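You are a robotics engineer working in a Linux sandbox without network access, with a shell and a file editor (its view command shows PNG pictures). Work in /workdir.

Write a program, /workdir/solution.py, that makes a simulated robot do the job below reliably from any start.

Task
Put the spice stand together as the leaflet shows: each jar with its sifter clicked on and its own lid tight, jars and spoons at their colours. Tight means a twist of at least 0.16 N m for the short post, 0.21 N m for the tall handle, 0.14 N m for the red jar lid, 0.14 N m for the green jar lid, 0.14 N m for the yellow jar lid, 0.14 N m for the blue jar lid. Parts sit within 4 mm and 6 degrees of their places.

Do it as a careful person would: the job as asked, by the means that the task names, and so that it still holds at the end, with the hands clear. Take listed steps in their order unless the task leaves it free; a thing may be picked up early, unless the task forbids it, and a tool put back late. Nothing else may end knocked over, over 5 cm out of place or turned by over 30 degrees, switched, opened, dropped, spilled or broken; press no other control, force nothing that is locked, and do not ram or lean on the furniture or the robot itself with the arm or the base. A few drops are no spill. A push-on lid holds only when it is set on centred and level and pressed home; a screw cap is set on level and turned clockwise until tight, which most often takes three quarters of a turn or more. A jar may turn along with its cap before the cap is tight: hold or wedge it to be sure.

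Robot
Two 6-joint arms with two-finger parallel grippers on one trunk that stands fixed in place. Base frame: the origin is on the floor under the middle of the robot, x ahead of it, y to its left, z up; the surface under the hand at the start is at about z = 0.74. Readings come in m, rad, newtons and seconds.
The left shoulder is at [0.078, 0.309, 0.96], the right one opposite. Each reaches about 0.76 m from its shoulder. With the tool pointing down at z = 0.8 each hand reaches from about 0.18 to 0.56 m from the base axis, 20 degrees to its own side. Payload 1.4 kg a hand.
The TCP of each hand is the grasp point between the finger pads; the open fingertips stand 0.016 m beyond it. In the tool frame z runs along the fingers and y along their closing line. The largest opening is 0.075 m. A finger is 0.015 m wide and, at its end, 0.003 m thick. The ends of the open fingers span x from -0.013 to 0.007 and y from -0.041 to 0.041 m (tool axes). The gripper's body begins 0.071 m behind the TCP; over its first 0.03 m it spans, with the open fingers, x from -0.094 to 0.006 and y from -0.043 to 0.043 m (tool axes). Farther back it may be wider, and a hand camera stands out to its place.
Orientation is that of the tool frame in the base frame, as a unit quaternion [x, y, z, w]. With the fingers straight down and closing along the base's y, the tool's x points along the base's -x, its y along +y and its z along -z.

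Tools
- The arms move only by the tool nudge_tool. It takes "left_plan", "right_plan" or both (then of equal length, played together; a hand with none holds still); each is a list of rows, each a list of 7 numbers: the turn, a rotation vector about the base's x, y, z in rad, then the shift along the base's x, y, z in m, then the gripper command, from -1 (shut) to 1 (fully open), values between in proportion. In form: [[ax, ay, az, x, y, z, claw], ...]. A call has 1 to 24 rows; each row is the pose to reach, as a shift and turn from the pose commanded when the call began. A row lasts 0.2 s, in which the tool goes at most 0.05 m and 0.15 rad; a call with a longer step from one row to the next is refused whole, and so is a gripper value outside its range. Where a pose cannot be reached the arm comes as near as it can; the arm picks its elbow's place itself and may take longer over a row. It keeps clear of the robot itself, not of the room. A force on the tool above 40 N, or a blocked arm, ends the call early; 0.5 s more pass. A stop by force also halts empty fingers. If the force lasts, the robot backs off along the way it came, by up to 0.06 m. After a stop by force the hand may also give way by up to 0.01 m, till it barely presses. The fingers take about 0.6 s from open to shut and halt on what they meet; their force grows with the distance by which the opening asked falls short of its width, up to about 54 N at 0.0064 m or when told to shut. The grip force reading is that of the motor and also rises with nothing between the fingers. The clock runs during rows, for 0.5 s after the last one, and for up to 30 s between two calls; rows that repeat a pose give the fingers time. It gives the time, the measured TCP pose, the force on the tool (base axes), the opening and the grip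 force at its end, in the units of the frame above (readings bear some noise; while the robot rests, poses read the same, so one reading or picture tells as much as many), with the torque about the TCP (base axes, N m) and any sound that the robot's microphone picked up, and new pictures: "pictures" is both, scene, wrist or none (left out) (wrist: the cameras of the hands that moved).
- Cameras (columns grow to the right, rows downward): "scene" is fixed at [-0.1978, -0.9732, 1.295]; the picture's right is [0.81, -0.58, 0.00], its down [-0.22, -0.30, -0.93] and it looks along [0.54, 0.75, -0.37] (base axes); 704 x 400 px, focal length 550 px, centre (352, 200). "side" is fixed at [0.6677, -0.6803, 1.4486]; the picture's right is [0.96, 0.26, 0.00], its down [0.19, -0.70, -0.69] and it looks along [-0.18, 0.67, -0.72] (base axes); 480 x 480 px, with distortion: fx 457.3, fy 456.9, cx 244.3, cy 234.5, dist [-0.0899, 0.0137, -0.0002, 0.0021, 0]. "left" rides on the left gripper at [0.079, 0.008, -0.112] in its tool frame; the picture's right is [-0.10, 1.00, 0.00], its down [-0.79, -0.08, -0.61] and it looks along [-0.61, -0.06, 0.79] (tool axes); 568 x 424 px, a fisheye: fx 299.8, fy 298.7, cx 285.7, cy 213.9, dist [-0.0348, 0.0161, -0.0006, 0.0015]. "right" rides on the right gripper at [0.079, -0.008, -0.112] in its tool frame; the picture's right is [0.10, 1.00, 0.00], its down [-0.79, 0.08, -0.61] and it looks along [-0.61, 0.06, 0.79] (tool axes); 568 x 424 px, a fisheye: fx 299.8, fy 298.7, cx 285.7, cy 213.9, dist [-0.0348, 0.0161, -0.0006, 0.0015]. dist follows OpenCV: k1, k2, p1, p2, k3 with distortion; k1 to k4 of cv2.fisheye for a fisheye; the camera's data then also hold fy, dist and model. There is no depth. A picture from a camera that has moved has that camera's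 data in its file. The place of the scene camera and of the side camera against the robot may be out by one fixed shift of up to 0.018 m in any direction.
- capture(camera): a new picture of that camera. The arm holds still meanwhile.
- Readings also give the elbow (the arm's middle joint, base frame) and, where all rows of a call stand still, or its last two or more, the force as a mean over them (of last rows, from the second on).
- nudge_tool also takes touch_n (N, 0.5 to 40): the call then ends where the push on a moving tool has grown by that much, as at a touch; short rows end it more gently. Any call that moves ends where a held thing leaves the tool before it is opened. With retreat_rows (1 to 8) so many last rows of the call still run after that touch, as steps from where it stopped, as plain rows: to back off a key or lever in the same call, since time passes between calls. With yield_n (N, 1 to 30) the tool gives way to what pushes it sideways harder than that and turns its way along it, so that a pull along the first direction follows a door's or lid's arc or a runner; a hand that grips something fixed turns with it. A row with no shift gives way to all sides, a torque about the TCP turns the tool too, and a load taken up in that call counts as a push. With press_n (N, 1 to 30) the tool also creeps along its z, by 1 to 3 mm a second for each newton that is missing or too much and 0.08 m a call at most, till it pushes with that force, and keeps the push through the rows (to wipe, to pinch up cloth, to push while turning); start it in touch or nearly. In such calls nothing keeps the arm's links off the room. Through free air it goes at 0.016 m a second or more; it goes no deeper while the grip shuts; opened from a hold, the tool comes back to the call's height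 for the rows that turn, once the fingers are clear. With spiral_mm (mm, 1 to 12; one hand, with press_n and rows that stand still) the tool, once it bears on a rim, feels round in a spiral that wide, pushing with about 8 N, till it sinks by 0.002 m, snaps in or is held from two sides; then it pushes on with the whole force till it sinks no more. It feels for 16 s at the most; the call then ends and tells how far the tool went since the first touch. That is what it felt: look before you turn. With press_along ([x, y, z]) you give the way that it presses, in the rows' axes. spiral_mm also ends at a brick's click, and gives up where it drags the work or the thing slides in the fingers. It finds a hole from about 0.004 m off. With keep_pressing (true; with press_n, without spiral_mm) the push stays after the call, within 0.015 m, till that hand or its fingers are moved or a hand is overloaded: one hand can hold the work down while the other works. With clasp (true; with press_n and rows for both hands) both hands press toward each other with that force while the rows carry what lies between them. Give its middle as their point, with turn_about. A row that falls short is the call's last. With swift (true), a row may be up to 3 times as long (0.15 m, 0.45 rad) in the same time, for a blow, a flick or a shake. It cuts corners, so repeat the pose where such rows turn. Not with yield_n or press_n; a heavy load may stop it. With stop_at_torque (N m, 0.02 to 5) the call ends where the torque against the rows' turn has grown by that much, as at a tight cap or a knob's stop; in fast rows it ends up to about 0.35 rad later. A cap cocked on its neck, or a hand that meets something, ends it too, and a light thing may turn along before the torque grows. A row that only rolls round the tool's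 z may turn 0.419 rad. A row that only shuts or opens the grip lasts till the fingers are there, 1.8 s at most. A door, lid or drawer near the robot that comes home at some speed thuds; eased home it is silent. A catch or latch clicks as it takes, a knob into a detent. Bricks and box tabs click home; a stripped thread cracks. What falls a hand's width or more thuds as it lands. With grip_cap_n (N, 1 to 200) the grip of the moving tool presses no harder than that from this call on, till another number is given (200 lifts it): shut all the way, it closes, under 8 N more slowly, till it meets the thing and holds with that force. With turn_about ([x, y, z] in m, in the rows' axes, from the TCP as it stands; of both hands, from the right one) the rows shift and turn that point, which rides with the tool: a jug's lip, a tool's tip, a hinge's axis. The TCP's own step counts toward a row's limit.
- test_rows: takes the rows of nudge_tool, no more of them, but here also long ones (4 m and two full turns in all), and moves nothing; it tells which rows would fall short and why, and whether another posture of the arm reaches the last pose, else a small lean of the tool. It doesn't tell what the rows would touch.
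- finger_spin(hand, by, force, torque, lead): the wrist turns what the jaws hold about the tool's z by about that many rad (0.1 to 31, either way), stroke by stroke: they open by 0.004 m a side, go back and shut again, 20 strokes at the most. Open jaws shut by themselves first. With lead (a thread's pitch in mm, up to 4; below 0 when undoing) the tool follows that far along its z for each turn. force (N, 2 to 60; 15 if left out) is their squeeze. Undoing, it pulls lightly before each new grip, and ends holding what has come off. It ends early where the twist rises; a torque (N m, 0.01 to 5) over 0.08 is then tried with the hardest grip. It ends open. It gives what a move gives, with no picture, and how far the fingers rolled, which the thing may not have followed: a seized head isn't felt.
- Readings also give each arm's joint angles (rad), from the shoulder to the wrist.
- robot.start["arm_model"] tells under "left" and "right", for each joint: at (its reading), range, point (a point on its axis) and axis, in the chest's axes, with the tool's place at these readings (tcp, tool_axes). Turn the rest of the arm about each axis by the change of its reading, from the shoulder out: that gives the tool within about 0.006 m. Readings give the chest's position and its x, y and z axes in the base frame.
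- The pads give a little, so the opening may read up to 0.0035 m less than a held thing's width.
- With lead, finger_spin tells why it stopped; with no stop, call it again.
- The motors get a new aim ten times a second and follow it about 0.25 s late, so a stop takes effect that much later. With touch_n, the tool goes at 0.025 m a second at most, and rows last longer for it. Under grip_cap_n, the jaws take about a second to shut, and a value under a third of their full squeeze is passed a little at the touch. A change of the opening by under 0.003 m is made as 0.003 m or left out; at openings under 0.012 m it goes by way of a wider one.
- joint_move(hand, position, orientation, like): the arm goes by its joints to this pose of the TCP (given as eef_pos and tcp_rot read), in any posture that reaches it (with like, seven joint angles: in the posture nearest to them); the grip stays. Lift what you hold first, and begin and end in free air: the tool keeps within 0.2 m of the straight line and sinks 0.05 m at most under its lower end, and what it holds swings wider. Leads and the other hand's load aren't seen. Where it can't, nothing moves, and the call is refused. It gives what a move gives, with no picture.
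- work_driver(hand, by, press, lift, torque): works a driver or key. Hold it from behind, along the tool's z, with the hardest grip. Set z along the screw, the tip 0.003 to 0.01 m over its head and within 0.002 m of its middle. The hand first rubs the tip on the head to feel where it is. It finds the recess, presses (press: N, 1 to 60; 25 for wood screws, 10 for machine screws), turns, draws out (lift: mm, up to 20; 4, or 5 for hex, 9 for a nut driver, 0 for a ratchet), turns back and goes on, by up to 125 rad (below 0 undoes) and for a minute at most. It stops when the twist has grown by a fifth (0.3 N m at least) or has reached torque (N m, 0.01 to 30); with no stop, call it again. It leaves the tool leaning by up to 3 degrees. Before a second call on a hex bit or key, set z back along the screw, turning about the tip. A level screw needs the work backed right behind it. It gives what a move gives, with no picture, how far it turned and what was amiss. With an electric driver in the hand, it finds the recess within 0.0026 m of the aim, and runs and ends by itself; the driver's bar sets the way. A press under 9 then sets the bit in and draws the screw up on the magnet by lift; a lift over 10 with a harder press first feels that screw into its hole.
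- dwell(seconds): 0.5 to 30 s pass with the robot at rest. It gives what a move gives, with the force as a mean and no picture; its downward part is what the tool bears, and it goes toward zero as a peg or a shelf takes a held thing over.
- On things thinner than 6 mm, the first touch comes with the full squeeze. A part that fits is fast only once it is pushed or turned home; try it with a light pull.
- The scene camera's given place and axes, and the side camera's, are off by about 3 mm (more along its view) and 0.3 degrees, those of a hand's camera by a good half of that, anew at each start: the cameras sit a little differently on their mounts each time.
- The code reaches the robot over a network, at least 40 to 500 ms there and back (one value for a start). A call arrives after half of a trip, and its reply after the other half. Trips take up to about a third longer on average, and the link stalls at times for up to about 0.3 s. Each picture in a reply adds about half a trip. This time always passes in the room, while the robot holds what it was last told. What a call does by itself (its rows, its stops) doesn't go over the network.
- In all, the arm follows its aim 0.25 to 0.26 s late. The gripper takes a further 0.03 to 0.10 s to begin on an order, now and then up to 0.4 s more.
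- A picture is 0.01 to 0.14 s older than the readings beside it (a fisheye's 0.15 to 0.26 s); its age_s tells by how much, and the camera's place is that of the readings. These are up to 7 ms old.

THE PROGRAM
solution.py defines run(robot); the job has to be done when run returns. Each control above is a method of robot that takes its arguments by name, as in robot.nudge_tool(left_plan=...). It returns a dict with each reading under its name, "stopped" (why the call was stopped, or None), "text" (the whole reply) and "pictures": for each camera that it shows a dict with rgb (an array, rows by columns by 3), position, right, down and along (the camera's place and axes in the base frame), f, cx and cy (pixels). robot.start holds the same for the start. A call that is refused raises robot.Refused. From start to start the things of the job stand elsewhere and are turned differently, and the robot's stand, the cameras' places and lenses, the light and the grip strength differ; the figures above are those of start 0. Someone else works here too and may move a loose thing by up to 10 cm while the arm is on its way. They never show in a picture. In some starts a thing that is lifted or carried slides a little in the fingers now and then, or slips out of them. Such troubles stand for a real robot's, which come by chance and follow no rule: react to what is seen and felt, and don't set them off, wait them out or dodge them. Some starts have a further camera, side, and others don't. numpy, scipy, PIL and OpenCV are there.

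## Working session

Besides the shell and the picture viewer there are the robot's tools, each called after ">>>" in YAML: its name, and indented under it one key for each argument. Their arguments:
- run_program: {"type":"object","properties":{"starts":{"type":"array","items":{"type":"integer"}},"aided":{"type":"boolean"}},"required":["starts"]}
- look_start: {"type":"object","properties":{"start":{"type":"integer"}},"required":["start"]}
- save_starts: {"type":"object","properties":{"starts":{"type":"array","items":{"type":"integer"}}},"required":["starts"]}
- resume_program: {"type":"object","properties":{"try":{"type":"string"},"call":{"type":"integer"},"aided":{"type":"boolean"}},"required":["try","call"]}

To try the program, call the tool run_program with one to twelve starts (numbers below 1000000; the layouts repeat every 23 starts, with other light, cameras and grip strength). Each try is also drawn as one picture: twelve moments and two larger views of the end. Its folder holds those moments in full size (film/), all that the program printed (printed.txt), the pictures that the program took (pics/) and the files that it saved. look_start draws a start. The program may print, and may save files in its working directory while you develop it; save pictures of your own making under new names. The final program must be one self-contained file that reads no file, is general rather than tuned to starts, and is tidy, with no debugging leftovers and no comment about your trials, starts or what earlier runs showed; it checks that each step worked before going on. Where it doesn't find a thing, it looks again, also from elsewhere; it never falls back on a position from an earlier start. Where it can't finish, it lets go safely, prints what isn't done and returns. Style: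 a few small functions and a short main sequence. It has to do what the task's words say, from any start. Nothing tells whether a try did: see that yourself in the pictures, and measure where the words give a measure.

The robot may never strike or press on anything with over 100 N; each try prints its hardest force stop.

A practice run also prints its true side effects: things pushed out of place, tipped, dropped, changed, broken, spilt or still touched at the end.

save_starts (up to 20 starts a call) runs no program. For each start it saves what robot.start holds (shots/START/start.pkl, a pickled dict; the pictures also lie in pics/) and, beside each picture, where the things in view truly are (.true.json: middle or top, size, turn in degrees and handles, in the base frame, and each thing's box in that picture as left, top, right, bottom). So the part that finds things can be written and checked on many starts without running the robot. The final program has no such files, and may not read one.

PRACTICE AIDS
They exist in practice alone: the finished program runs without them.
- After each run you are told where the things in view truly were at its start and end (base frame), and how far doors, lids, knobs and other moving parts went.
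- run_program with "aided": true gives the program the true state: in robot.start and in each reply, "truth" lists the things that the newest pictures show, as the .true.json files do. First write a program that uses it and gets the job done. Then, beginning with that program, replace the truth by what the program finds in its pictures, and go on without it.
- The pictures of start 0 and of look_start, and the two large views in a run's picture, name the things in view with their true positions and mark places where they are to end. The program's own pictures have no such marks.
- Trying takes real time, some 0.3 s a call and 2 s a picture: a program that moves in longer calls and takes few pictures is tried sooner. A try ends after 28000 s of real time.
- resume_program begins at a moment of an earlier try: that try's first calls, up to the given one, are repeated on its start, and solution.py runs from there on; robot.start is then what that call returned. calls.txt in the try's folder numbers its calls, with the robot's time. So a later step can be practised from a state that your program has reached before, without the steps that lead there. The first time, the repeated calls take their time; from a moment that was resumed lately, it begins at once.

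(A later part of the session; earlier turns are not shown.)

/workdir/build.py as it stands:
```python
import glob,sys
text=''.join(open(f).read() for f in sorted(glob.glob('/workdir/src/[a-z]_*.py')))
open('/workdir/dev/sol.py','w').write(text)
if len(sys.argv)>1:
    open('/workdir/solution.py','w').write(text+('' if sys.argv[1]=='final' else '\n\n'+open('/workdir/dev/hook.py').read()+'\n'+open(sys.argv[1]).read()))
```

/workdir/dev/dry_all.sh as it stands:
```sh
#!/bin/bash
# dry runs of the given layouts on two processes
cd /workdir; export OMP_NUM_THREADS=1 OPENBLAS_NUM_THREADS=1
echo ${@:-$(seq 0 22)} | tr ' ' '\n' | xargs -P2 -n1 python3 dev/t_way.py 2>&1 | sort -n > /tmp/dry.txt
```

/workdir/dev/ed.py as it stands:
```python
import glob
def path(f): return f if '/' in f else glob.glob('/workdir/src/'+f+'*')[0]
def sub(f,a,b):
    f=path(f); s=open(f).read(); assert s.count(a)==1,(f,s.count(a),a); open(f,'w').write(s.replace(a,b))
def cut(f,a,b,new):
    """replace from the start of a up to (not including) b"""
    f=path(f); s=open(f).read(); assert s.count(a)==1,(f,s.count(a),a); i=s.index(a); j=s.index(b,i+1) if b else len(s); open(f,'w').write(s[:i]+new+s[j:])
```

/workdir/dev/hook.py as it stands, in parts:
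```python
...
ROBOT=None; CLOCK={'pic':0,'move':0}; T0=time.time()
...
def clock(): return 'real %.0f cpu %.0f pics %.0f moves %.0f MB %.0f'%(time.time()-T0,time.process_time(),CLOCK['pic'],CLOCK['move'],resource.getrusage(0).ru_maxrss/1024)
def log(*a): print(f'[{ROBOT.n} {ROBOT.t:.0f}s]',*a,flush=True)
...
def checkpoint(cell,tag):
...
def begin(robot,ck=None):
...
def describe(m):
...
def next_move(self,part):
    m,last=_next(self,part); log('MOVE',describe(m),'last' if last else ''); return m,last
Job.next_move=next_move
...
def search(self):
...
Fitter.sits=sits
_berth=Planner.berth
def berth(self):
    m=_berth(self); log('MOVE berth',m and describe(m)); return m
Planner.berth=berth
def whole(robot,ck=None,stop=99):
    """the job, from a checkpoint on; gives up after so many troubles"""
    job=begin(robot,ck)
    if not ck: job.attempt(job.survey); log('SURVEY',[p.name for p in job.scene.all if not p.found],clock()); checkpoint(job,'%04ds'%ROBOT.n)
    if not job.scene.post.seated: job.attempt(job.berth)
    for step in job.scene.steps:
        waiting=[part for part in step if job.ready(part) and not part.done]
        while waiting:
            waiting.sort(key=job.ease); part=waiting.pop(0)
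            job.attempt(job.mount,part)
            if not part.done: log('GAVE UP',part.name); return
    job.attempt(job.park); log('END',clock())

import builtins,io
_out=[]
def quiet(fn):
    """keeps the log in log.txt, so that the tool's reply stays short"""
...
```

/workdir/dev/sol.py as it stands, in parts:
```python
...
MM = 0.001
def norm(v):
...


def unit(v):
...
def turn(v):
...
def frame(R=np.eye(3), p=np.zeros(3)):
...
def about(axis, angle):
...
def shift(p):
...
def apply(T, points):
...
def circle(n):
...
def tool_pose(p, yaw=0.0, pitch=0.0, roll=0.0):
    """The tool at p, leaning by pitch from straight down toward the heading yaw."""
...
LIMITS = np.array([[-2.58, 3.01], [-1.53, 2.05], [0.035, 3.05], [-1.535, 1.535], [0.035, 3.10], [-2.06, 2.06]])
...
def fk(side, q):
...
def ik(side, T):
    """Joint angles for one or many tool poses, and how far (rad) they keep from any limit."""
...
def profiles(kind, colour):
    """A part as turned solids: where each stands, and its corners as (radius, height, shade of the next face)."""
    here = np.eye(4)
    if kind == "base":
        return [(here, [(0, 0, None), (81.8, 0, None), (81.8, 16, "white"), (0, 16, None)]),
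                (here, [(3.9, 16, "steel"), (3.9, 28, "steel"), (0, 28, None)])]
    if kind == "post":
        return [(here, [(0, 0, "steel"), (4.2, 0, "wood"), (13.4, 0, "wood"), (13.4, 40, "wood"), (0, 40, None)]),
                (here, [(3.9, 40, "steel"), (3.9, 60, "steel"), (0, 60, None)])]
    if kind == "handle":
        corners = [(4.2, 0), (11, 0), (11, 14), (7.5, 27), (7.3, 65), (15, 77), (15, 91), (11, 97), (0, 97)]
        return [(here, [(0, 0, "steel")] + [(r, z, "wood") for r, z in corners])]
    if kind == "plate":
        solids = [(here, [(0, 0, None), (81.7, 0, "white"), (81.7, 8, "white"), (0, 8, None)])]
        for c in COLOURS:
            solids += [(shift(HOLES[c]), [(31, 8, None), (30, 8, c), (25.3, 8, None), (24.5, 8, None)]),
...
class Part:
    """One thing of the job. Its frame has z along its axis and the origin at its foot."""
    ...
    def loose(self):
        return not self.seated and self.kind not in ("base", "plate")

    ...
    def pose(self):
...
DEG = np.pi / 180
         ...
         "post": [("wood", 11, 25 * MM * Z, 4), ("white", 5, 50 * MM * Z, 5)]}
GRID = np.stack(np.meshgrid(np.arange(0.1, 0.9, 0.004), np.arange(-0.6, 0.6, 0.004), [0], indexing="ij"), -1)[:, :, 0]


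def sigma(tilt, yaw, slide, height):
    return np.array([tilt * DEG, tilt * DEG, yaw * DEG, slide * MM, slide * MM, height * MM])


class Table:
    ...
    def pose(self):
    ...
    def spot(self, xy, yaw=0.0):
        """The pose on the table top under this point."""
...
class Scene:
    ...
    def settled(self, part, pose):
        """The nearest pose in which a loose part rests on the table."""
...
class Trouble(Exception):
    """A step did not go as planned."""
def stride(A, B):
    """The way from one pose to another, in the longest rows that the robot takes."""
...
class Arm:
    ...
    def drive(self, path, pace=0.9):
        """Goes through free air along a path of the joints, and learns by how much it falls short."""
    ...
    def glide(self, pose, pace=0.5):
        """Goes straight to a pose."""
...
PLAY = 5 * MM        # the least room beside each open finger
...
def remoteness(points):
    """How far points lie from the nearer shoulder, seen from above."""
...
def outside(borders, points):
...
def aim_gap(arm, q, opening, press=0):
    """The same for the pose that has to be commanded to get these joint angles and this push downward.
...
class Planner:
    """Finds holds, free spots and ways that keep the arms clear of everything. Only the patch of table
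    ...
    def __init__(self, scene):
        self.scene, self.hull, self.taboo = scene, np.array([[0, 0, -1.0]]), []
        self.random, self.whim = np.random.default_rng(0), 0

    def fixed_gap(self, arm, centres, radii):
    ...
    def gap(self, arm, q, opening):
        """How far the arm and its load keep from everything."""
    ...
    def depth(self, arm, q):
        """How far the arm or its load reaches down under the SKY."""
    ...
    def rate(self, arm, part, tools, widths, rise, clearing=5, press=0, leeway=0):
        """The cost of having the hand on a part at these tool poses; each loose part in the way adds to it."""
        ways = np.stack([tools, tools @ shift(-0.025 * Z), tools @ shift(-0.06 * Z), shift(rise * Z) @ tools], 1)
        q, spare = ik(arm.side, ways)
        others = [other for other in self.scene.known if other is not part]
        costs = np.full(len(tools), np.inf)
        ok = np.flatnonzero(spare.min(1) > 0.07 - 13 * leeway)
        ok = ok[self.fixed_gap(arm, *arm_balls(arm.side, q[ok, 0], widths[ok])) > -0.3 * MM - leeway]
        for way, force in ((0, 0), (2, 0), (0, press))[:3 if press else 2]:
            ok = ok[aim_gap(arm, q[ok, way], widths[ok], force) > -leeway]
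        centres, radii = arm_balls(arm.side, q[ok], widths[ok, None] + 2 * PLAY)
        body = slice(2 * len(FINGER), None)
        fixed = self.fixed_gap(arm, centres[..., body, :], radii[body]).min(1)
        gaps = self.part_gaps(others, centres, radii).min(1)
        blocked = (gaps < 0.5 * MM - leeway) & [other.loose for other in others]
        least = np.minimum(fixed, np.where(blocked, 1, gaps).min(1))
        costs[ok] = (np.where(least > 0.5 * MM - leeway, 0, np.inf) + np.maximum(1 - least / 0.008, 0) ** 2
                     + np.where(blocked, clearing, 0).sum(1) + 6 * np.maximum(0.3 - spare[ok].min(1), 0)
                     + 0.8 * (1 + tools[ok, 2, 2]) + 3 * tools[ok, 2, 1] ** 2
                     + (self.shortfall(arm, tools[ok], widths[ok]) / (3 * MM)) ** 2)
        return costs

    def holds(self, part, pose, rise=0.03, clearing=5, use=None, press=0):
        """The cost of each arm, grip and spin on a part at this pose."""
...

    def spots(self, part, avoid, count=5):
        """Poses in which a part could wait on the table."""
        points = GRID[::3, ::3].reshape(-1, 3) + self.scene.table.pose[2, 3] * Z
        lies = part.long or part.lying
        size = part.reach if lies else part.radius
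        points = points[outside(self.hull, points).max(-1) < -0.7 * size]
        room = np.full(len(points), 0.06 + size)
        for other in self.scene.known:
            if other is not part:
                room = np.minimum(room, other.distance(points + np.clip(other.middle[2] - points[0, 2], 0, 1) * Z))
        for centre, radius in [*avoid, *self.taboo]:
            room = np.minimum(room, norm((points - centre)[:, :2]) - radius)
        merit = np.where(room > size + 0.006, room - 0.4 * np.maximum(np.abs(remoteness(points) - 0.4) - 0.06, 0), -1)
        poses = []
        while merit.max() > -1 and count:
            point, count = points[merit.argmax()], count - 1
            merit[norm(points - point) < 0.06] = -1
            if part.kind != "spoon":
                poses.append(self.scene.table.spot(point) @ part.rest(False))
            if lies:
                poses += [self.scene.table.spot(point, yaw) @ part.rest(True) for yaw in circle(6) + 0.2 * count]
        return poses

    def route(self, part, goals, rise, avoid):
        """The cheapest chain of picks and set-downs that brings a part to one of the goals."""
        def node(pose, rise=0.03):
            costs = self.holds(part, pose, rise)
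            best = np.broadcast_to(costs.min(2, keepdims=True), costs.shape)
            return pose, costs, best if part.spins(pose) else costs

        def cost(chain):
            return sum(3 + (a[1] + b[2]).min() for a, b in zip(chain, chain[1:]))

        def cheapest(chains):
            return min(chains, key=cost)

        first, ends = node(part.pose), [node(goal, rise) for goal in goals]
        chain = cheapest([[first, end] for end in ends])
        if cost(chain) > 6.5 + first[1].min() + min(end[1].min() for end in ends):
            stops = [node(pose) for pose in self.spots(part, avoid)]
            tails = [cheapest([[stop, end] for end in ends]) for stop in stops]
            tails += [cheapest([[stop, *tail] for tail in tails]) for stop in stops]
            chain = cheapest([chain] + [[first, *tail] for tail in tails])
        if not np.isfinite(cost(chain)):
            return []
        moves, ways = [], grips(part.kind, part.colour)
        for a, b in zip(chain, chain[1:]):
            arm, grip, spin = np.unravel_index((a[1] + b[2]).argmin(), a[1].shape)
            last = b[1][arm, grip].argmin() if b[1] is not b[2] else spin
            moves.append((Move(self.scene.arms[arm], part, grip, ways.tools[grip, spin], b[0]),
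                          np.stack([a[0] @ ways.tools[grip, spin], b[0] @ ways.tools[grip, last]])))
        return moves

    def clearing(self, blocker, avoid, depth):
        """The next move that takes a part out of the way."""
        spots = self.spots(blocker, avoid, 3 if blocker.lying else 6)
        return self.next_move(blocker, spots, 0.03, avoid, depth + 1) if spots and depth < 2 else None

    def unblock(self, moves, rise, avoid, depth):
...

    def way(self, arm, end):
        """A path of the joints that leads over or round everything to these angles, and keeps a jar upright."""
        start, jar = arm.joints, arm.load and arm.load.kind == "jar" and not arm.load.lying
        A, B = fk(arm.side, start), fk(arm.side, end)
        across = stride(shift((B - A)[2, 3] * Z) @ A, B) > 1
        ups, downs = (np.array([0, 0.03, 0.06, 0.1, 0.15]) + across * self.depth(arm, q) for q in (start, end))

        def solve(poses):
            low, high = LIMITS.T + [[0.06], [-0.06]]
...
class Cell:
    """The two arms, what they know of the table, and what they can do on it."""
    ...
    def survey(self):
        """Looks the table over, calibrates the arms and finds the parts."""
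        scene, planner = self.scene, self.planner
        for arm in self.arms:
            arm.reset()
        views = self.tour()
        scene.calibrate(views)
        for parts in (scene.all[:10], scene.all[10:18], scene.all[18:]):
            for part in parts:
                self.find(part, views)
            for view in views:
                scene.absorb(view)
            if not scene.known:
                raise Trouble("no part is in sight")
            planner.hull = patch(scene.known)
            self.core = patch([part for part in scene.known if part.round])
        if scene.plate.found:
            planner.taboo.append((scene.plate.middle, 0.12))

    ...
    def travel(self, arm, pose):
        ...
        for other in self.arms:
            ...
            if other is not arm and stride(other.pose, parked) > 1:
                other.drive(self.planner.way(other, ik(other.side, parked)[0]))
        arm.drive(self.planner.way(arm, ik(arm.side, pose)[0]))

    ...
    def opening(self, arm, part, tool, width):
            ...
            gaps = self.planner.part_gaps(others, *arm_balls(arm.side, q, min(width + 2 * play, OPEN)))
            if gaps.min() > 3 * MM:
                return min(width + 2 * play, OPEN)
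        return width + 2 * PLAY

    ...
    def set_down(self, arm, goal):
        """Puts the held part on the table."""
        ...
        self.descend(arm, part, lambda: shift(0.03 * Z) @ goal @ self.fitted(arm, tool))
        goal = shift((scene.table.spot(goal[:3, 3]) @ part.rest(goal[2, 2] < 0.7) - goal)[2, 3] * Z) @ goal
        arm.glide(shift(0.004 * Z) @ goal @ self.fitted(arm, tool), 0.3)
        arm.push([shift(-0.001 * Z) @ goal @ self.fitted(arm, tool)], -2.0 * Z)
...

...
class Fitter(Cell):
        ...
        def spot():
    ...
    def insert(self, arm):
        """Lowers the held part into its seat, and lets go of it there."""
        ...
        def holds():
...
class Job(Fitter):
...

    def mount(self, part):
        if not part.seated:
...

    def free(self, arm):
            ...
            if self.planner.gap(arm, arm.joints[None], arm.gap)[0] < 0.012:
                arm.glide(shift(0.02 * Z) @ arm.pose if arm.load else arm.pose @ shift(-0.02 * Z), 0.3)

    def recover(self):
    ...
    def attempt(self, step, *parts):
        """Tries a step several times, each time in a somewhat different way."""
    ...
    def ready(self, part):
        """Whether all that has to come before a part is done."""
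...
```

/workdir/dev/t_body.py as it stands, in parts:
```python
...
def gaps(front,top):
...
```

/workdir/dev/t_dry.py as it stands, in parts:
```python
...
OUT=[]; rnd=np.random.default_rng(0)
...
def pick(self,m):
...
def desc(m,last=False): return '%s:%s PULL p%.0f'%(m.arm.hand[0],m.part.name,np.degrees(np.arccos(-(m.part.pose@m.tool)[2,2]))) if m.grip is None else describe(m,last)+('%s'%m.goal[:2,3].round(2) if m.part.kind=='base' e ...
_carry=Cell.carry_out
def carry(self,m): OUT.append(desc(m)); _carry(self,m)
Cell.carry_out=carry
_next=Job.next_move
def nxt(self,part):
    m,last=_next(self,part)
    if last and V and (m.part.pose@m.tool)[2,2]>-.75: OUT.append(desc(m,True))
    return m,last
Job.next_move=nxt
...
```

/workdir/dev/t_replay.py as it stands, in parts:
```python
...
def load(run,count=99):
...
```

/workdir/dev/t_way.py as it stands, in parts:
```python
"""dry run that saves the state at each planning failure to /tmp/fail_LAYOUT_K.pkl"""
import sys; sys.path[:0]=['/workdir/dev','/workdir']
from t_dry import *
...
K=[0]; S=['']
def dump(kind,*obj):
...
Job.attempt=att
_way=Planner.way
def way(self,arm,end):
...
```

View /workdir/pics/sheet.jpg

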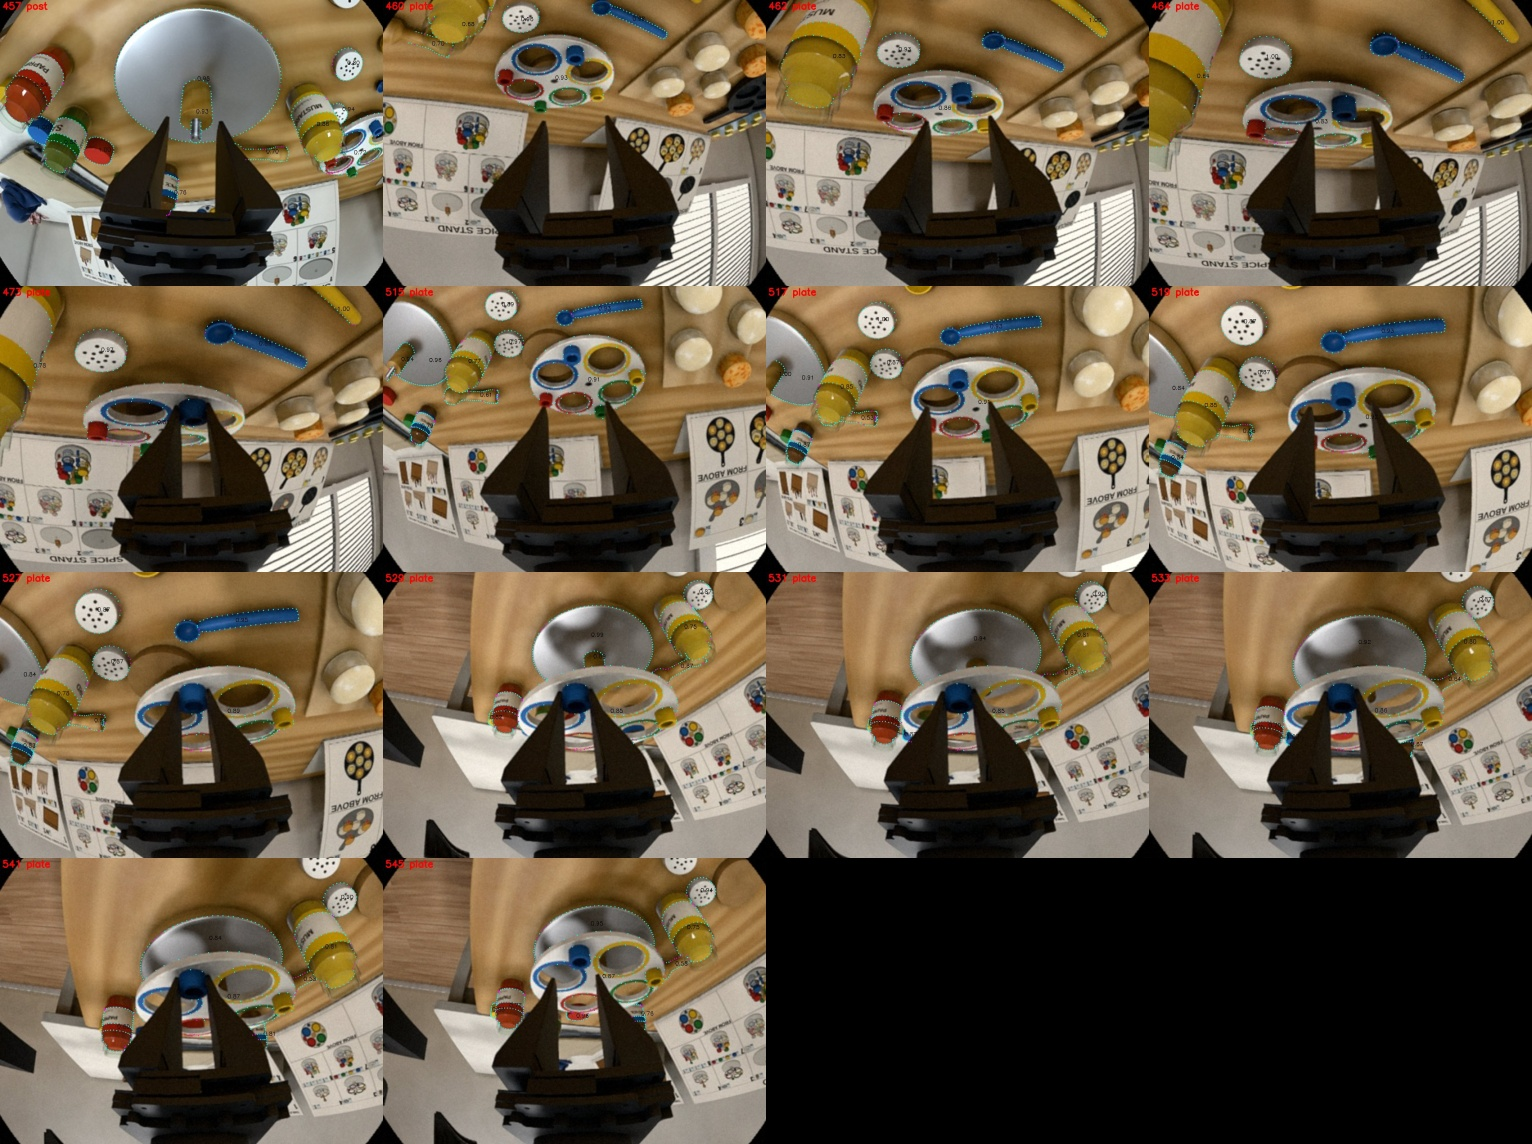

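```bash
cd /workdir && cat > /tmp/e3.py <<'E'
import sys; sys.path.insert(0,'/workdir/dev')
from ed import *
sub('b_','''    if kind == "post":
        return [(here, [(0, 0, "steel"), (4.2''','''    if kind == "stand":
        return [(here, [(0, 0, None), (87, 0, "white"), (87, 114, "white"), (18, 114, None), (18, 163, None)])]
    if kind == "post":
        return [(here, [(0, 0, "steel"), (4.2''')
sub('b_','self.kind not in ("base", "plate")','self.kind not in ("base", "plate", "stand")')
sub('d_','''def sigma(tilt''','''def cells(points):
    """Columns and rows of points in the GRID."""
    return np.rint((points - GRID[0, 0])[..., 1::-1] / CELL).astype(np.int32)


def sigma(tilt''')
sub('d_','''GRID = np.stack(np.meshgrid(np.arange(0.1, 0.9, 0.004), np.arange(-0.6, 0.6, 0.004), [0], indexing="ij"), -1)[:, :, 0]''',
'''CELL = 4 * MM
GRID = np.stack(np.meshgrid(np.arange(0.1, 0.9, CELL), np.arange(-0.6, 0.6, CELL), [0], indexing="ij"), -1)[:, :, 0]''')
sub('f_','''        self.random, self.whim = np.random.default_rng(0), 0
''','''        self.random, self.whim, self.ghosts = np.random.default_rng(0), 0, []
''')
sub('f_','''        others = [other for other in self.scene.known if other is not part]
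        costs = np.full(len(tools), np.inf)
''','''        others = [other for other in self.scene.known if other is not part] + self.ghosts
        costs = np.full(len(tools), np.inf)
''')
sub('f_','ok = ok[aim_gap(arm, q[ok, way], widths[ok], force) > -leeway]','ok = ok[aim_gap(arm, q[ok, way], widths[ok] + 2 * PLAY * (not force), force) > -leeway]')
cut('f_','    def spots(self, part, avoid, count=5):','    def route(','''    def hemmed(self, part, pose):
        """Whether the stand, once it is built, will keep the hands from a part that they could take here now."""
        stand = Part("stand")
        stand.parent, self.ghosts = self.scene.base, [stand]
        later = self.holds(part, pose).min()
        self.ghosts = []
        return part.kind != "post" and later == np.inf and self.holds(part, pose).min() < np.inf

    def room(self, part, avoid):
        """How far each point of the GRID keeps from the other parts, the circles to avoid and the patch's borders."""
        free = (outside(self.hull, GRID).max(-1) < 0.02).astype(np.uint8)
        for other in self.scene.known:
            if other is not part:
                cv2.fillConvexPoly(free, cv2.convexHull(cells(apply(other.pose, other.shape.skin))), 0)
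        for centre, radius in [*avoid, *self.taboo]:
            cv2.circle(free, cells(centre).tolist(), int(radius / CELL), 0, -1)
        return CELL * cv2.distanceTransform(free, cv2.DIST_L2, 5)

    def spots(self, part, avoid, count=5, turns=6):
        """Poses in which a part could wait on the table: the roomiest few for each way to stand or lie."""
        room, poses = np.minimum(self.room(part, avoid) - part.radius, 0.06), []
        awkward = 0.4 * np.maximum(np.abs(remoteness(GRID) - 0.4) - 0.06, 0)
        rests = [part.rest(False)] * (part.kind != "spoon" and (part.lying or not part.long or self.whim > 0))
        if part.long or part.lying:
            rests += [about(Z, yaw) @ part.rest(True) for yaw in circle(turns) + 0.2 + self.whim]
        for rest in rests:
            axis = apply(rest, np.outer(np.linspace(0, part.height, 5), Z))[:, :2]
            least = np.min([np.roll(room, steps, (0, 1)) for steps in np.rint(-axis / CELL).astype(int)], 0)
            merit = np.where(least > 0.01, least - awkward, -1)
            for _ in range(count):
                if merit.max() > -1:
                    point = GRID.reshape(-1, 3)[merit.argmax()]
                    merit[norm(GRID - point) < 0.06] = -1
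                    poses.append(self.scene.table.spot(point) @ rest)
        return poses

''')
sub('f_','''rests = [part.rest(False)] * (part.kind != "spoon" and (part.lying or not part.long or self.whim > 0))''','''rests = [part.rest(False)] * (part.kind != "spoon")''')
cut('f_','        if cost(chain) > 6.5 + first','        if not np.isfinite(cost(chain)):','''        for excess, count, turns in ((6.5, 5, 6), (20, 12, 12)):
            if cost(chain) > excess + first[1].min() + min(end[1].min() for end in ends):
                stops = [stop for stop in map(node, self.spots(part, avoid, count, turns)) if stop[1].min() < np.inf]
                tails = [cheapest([[stop, end] for end in ends]) for stop in stops]
                tails += [cheapest([[stop, *tail] for tail in tails]) for stop in stops]
                chain = cheapest([chain] + [[first, *tail] for tail in tails])
''')
sub('f_','''        spots = self.spots(blocker, avoid, 3 if blocker.lying else 6)
        return self.next_move(blocker, spots, 0.03, avoid, depth + 1) if spots and depth < 2 else None
''','''        spots = self.spots(blocker, avoid, 4 if blocker.lying else 6) if depth < 2 else []
        spots = [spot for spot in spots if not self.hemmed(blocker, spot)] or spots
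        return self.next_move(blocker, spots, 0.03, avoid, depth + 1) if spots else None
''')
cut('f_','    def way(self, arm, end):',None,'''
class Way:
    """A way for an arm to the joint angles in end that leads over or round everything, and keeps a jar upright."""

    def __init__(self, planner, arm, end):
        self.planner, self.arm, self.ends = planner, arm, np.array([arm.joints, end])
        self.opening = arm.gap if arm.load else arm.opening
        self.jar = arm.load and arm.load.kind == "jar" and not arm.load.lying
        self.tools, self.rooms = fk(arm.side, self.ends), planner.gap(arm, self.ends, self.opening)
        self.limits = LIMITS.T + [[0.06, 0.06, 0.36, 0.06, 0.06, 0.06], [-0.06] * 6]
        self.clearance = 0.018

    def solve(self, tools):
        return np.clip(ik(self.arm.side, tools)[0], *self.limits)

    def level(self, q):
        """The nearest joint angles that hold the jar upright."""
        if not self.jar:
            return q
        tools = fk(self.arm.side, q)
        axes = (tools @ self.arm.load.local)[..., :3, 2]
        return self.solve(frame(turn(np.cross(axes, Z)) @ tools[..., :3, :3], tools[..., :3, 3]))

    def leg(self, a, b):
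        rows = int(stride(*fk(self.arm.side, np.array([a, b]))) / (0.55 if self.arm.load else 0.72) + 1)
        return np.vstack([a, self.level(np.linspace(a, b, 2 * rows + 1)[1:-1]), b])

    def free(self, *corners):
        """Whether the arm keeps its distance along these corners; near an end it keeps what it has there."""
        path = np.vstack([self.leg(a, b) for a, b in zip(corners, corners[1:])])
        tools = fk(self.arm.side, path)
        if self.jar and ((tools @ self.arm.load.local)[:, 2, 2].min() < np.cos(15 * DEG)
                         or stride(tools[:-1], tools[1:]).max() > 1):
            return False
        gone = np.array([stride(end, tools) for end in self.tools])
        needed = np.minimum(self.clearance, (self.rooms[:, None] + self.clearance / 3 * gone).min(0) - 0.002)
        return (self.planner.gap(self.arm, path, self.opening) >= needed).all()

    def hop(self):
        """The lowest free way that goes up, across and down, if need be by the arm's own side."""
        A, B = self.tools
        across = stride(shift((B - A)[2, 3] * Z) @ A, B) > 1
        ups, downs = np.array([0, 0.03, 0.06, 0.1, 0.15]) + across * self.planner.depth(self.arm, self.ends)[:, None]
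        aside = tool_pose([0.33, 0.2 * self.arm.side, 1.04], -0.35 * self.arm.side, 0.3)
        for via in ([], [aside]):
            for up, down in sorted(((a, b) for a in ups for b in downs), key=sum):
                tools = [shift(up * Z) @ A] * int(up > 0) + via + [shift(down * Z) @ B] * int(down > 0)
                if self.free(*(corners := [self.ends[0], *map(self.solve, tools), self.ends[1]])):
                    return corners
        return None

    def wander(self):
        """Grows a tree of free legs from each end, till the two can be joined."""
        random, trees = self.planner.random, [[[q]] for q in self.ends]
        bounds = np.clip([self.ends.min(0) - 0.6, self.ends.max(0) + 0.6], *self.limits)
        for k in range(800):
            aim, own = random.uniform(*bounds), k % 2
            branch = min(trees[own], key=lambda b: norm(b[-1] - aim))
            branch = [*branch, self.level(branch[-1] + random.uniform(0.08, 0.6) * unit(aim - branch[-1]))]
            if self.free(*branch[-2:]):
                trees[own].append(branch)
                mate = min(trees[1 - own], key=lambda b: norm(b[-1] - branch[-1]))
                if self.free(branch[-1], mate[-1]):
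                    return self.shorten(mate + branch[::-1] if own else branch + mate[::-1])
        return None

    def shorten(self, corners):
        k = next((k for k in range(len(corners) - 1, 1, -1) if self.free(corners[0], corners[k])), 1)
        return corners[:1] + self.shorten(corners[k:]) if len(corners) > 1 else corners

    def path(self):
        for self.clearance, search in ((0.018, self.hop), (0.012, self.hop), (0.015, self.wander), (0.006, self.wander)):
            if corners := search():
                return np.vstack([self.leg(a, b)[2::2] for a, b in zip(corners, corners[1:])])
        raise Trouble(f"no free way for the {self.arm.hand} arm")
''')
sub('g_','other.drive(self.planner.way(other, ik(other.side, parked)[0]))','other.drive(Way(self.planner, other, ik(other.side, parked)[0]).path())')
sub('g_','arm.drive(self.planner.way(arm, ik(arm.side, pose)[0]))','arm.drive(Way(self.planner, arm, ik(arm.side, pose)[0]).path())')
sub('g_','''            if gaps.min() > 3 * MM:
''','''            if gaps.min() > 3 * MM and aim_gap(arm, q, width + 2 * play).min() > 0:
''')
sub('g_','planner.taboo.append((scene.plate.middle, 0.12))','planner.taboo.append((scene.plate.middle, 0.1))')
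sub('g_','''        goal = shift((scene.table.spot(goal[:3, 3]) @ part.rest(goal[2, 2] < 0.7) - goal)[2, 3] * Z) @ goal
''','''        goal = shift((scene.settled(part, goal) - goal)[2, 3] * Z) @ goal
''')
sub('h_','''    def mount(self, part):''','''    def make_room(self):
        """Moves aside the parts that could not be picked up from where they lie once the stand is built."""
        base, planner = self.scene.base, self.planner
        for _ in range(10):
            if self.stale:
                self.search()
            hemmed = [part for part in self.scene.known if base.found and part.loose and planner.hemmed(part, part.pose)]
            moves = (planner.clearing(part, [(base.middle, base.radius + 0.03)], 0) for part in hemmed)
            if not (move := next(filter(None, moves), None)):
                return
            self.carry_out(move)

    def mount(self, part):''')
sub('h_','''    job.attempt(job.berth)
''','''    job.attempt(job.berth)
    job.attempt(job.make_room)
''')
sub('h_','''                arm.glide(shift(0.02 * Z) @ arm.pose if arm.load else arm.pose @ shift(-0.02 * Z), 0.3)
''','''                exits = shift(np.outer([0.02, 0.012, 0], Z)) @ arm.pose @ shift(np.outer([0, -0.012, -0.02], Z))
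                q, spare = ik(arm.side, exits)
                arm.glide(exits[(self.planner.gap(arm, q, arm.gap) - (spare < 0)).argmax()], 0.3)
''')
sub('/workdir/dev/t_dry.py','job.attempt(job.berth)','job.attempt(job.berth); OUT.append("|"); job.attempt(job.make_room); OUT.append("|")')
sub('/workdir/dev/hook.py','job.attempt(job.berth)','job.attempt(job.berth); log("ROOM"); job.attempt(job.make_room)')
sub('/workdir/dev/hook.py','''_berth=Planner.berth
def berth(self):
    m=_berth(self); log('MOVE berth',m and describe(m)); return m
Planner.berth=berth
''','''_carry=Cell.carry_out
def carry_out(self,m): log('CARRY',describe(m)); _carry(self,m)
Cell.carry_out=carry_out
_wander=Way.wander
def wander(self):
    t=time.time(); c=_wander(self); log('  wander',c and len(c),'%.1fs'%(time.time()-t)); return c
Way.wander=wander
''')
sub('/workdir/dev/hook.py',"log('MOVE',describe(m),'last' if last else ''); return m,last","last and log('MOVE',describe(m)); return m,last")
cut('/workdir/dev/t_way.py','_way=Planner.way','_nm=','''_way=Way.path
def way(self):
    try: return _way(self)
    except Trouble:
        if K[0]<4: dump('way',self.arm,self.ends[1],[f.name for f in traceback.extract_stack()][-7:-1])
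        raise
Way.path=way
_wander=Way.wander
def wander(self):
    t=time.time(); c=_wander(self); OUT.append('~%s/%.1fs'%(c and len(c),time.time()-t)); return c
Way.wander=wander
''')
E
python3 /tmp/e3.py && python3 build.py && rm -rf /tmp/fail && time dev/dry_all.sh 1 7 11 16 18 19 2 4 12 22; cat /tmp/dry.txt | cut -c1-1000; ls /tmp/fail
```

```text
1 r:red jar h64 t-0 p0>up r:handle h84 t53 p37 i15>up r:base h23 t-15 p15>up[ 0.45 -0.1 ] | r:post h21 t-105 p33 i30>ly (r195/0) (r120/15) ~5/0.4s ~4/0.3s l:sifter PULL p45 (r90/10) (r75/10) (r60/30) (r60/0) l:yellow spoon h58 t90 p2>ly l:blue spoon h58 t90 p0>ly  43s
2 r:red jar h64 t-0 p0>up r:base h23 t15 p15>up[ 0.45 -0.1 ] | r:post h12 t105 p47 i45>ly (r195/0) (r120/15) ~5/0.7s ~4/0.4s l:sifter h5 t-30 p30>up (r75/0) (r75/10) (r90/10) r:green lid PULL p45 (r60/30) l:blue spoon h58 t90 p0>ly  42s
4 l:sifter h5 t-0 p0>up l:sifter h5 t10 p10>up l:base h23 t-0 p0>up[0.41 0.04] | r:green spoon h58 t62 p29 i15>ly r:yellow spoon h58 t62 p26>ly l:blue spoon h58 t-90 p0>ly | l:blue jar h64 t-55 p55>up (l195/0) (l135/15) ~5/0.3s ~4/0.1s ~4/0.4s (l75/10) ~4/0.1s (l60/0) r:green lid PULL p62 (l60/30) l:red spoon h58 t-76 p9>ly r:yellow spoon h58 t62 p26>ly ~3/0.0s  54s
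7 l:yellow spoon h58 t90 p15 i15>ly l:base h23 t-15 p15>up[0.45 0.1 ] | r:post h30 t-120 p33 i15>ly (l195/0) (l120/15) ~4/2.9s (l75/0) r:red lid h12 t-0 p0>up (l90/10) r:yellow lid PULL p45 (l60/30) l:blue lid PULL p55 (l75/10) r:yellow spoon h58 t90 p2>ly ~3/0.0s ~5/1.0s !!no hand can bring blue spoon to its place MISSING blue spoon 53s
11 l:sifter h5 t-0 p0>up l:handle h46 t65 p22>ly l:base h23 t-15 p15>up[0.44 0.07] | (l210/0) (l120/15) ~3/0.0s ~4/0.4s ~3/0.0s ~3/0.1s (l75/0) (l75/10) (l60/30) l:green lid PULL p55 l:green lid h12 t-48 p48>up (l90/10) l:yellow spoon h58 t-90 p2>ly l:green spoon h58 t-90 p3>ly  40s
12 l:sifter h5 t-0 p0>up l:sifter h5 t10 p10>up l:base h23 t15 p15>up[0.41 0.04] | r:green spoon h58 t62 p25>ly l:yellow spoon h58 t-90 p2>ly | (l210/0) (l120/15) ~3/0.2s (l75/10) (l60/30) (l45/0) r:blue spoon h58 t90 p15 i15>ly ~3/0.1s  46s
16 | l:sifter h5 t-0 p0>up | r:post h21 t-105 p15>ly (l210/0) (l120/15) ~7/0.8s (l90/10) (l45/10) (l90/10) (r90/10) ~3/0.0s ~4/0.4s ~6/0.3s ~5/0.8s  52s
18 | r:post h30 t77 p32 i30>ly (r180/15) (r120/30) ~4/0.1s ~3/1.2s (r60/20) (r105/40) (r60/0) (l75/40) ~2/0.0s  37s
19 r:sifter h5 t10 p10>up r:base h23 t-0 p0>up[ 0.41 -0.05] | (r195/0) ~2/0.0s (r135/15) ~4/0.3s ~3/0.4s ~3/0.0s (r75/0) (r60/30) (r90/10) r:green lid PULL p62 r:green lid h12 t-48 p48>up ~2/0.0s (r90/10) l:green spoon h58 t-76 p11>ly  43s
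22 | (r195/0) (r225/0) (r90/10) (r105/0) (r75/0) (r60/30) r:red spoon h58 t76 p9>ly ~2/0.0s  34s
7_0_move.pkl
real	3m57.883s
user	7m5.630s
sys	0m6.014s
```

```bash
cd /workdir && cat > /tmp/e4.py <<'E'
import sys; sys.path.insert(0,'/workdir/dev')
from ed import *
sub('f_','return np.vstack([self.leg(a, b)[2::2] for a, b in zip(corners, corners[1:])])','return np.vstack([self.leg(a, b)[::2] for a, b in zip(corners, corners[1:])])[1:]')
sub('f_','''        return part.kind != "post" and later == np.inf''','''        return later == np.inf''')
sub('h_','''    def make_room(self):
        """Moves aside the parts that could not be picked up from where they lie once the stand is built."""
        base, planner = self.scene.base, self.planner
        for _ in range(10):
            if self.stale:
                self.search()
            hemmed = [part for part in self.scene.known if base.found and part.loose and planner.hemmed(part, part.pose)]
''','''    def make_room(self, parts):
        """Moves aside those parts that could not be picked up from where they lie once the stand is built."""
        base, planner = self.scene.base, self.planner
        for _ in range(10):
            if self.stale:
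                self.search()
            hemmed = [part for part in parts if base.found and part.found and part.loose and planner.hemmed(part, part.pose)]
''')
sub('h_','''    job.attempt(job.make_room)
    for step in job.scene.steps:
''','''    for k, step in enumerate(job.scene.steps):
        job.attempt(job.make_room, sum(job.scene.steps[k + 1:], []))
''')
sub('/workdir/dev/t_dry.py','''; OUT.append("|"); job.attempt(job.make_room); OUT.append("|")
    for step in job.scene.steps:
''','''
    for k,step in enumerate(job.scene.steps):
        OUT.append("|"); job.attempt(job.make_room,sum(job.scene.steps[k+1:],[])); OUT.append("|")
''')
cut('/workdir/dev/hook.py','def whole(','\nimport builtins','''def whole(robot,ck=None,steps=7,extra=None,limit=4*3600):
    """the job, from a checkpoint on; ends at the first part that is given up"""
    job=begin(robot,ck)
    if not ck: job.attempt(job.survey); log('SURVEY',[p.name for p in job.scene.all if not p.found],clock()); checkpoint(job,'%04ds'%ROBOT.n)
    if extra: job.attempt(extra,job)
    if steps and not job.scene.post.seated: job.attempt(job.berth)
    for k,step in enumerate(job.scene.steps[:steps]):
        job.attempt(job.make_room,sum(job.scene.steps[k+1:],[]))
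        waiting=[part for part in step if job.ready(part) and not part.done]
        while waiting:
            waiting.sort(key=job.ease); part=waiting.pop(0)
            job.attempt(job.mount,part)
            if not part.done: log('GAVE UP',part.name); return
            if time.time()-T0>limit: log('GAVE UP for time'); return
    job.attempt(job.park); log('END',clock())
START=int(os.getcwd().split('start')[-1]) if 'start' in os.getcwd() else -1
''')
E
python3 /tmp/e4.py && python3 build.py && cat > solution.py <<'E'
import sys; sys.path.insert(0,'/workdir/dev')
from hook import *
def lying(job):
    jar=job.scene.jars[2]; base=job.scene.base; avoid=[(base.middle,.11)]
    if not hasattr(job,'laid'):
        job.laid=1
        spot=job.planner.spots(jar,avoid,1)[0]; goals=[spot@about(Z,a)@jar.rest(True) for a in circle(8)]
        m=job.planner.next_move(jar,goals,.03); job.pick(m)
        sol.Way.level=lambda s,q:q; _f=Way.__init__
        def init(s,*a): _f(s,*a); s.jar=False
        Way.__init__=init
        try: job.set_down(m.arm,m.goal)
        finally: Way.__init__=_f; Way.level=LEVEL
        log('LAID',jar.middle,jar.pose[:3,2]); jar.parent=m.arm; jar.lost=True; job.stale=True
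    for _ in range(5):
        if job.stale or not jar.found: job.search()
        log('JAR',jar.found,jar.middle*1e3,jar.pose[:3,2]*100)
        if not jar.lying: return
        job.carry_out(job.planner.next_move(jar,[s for s in job.planner.spots(jar,avoid,5) if s[2,2]>.7],.03))
LEVEL=Way.level
def pull(job):
    for part in (job.scene.lids[0],job.scene.handle,job.scene.sifters[0]):
        if job.stale: job.search()
        for _ in range(3):
            m=job.planner.pull(part)
            if not m: break
            a=m.part.middle; job.carry_out(m); log('PULLED',m.part.name,(m.part.middle-a)*1e3,job.stale)
            if m.part is part: break
def main(robot):
    if START==0: whole(robot,steps=0,extra=lying)
    elif START in (11,8): whole(robot,steps=0,extra=pull)
    else: whole(robot,steps=1)
run=quiet(main)
E
(dev/dry_all.sh > /dev/null 2>&1 &)
```

```text
(no output)
```

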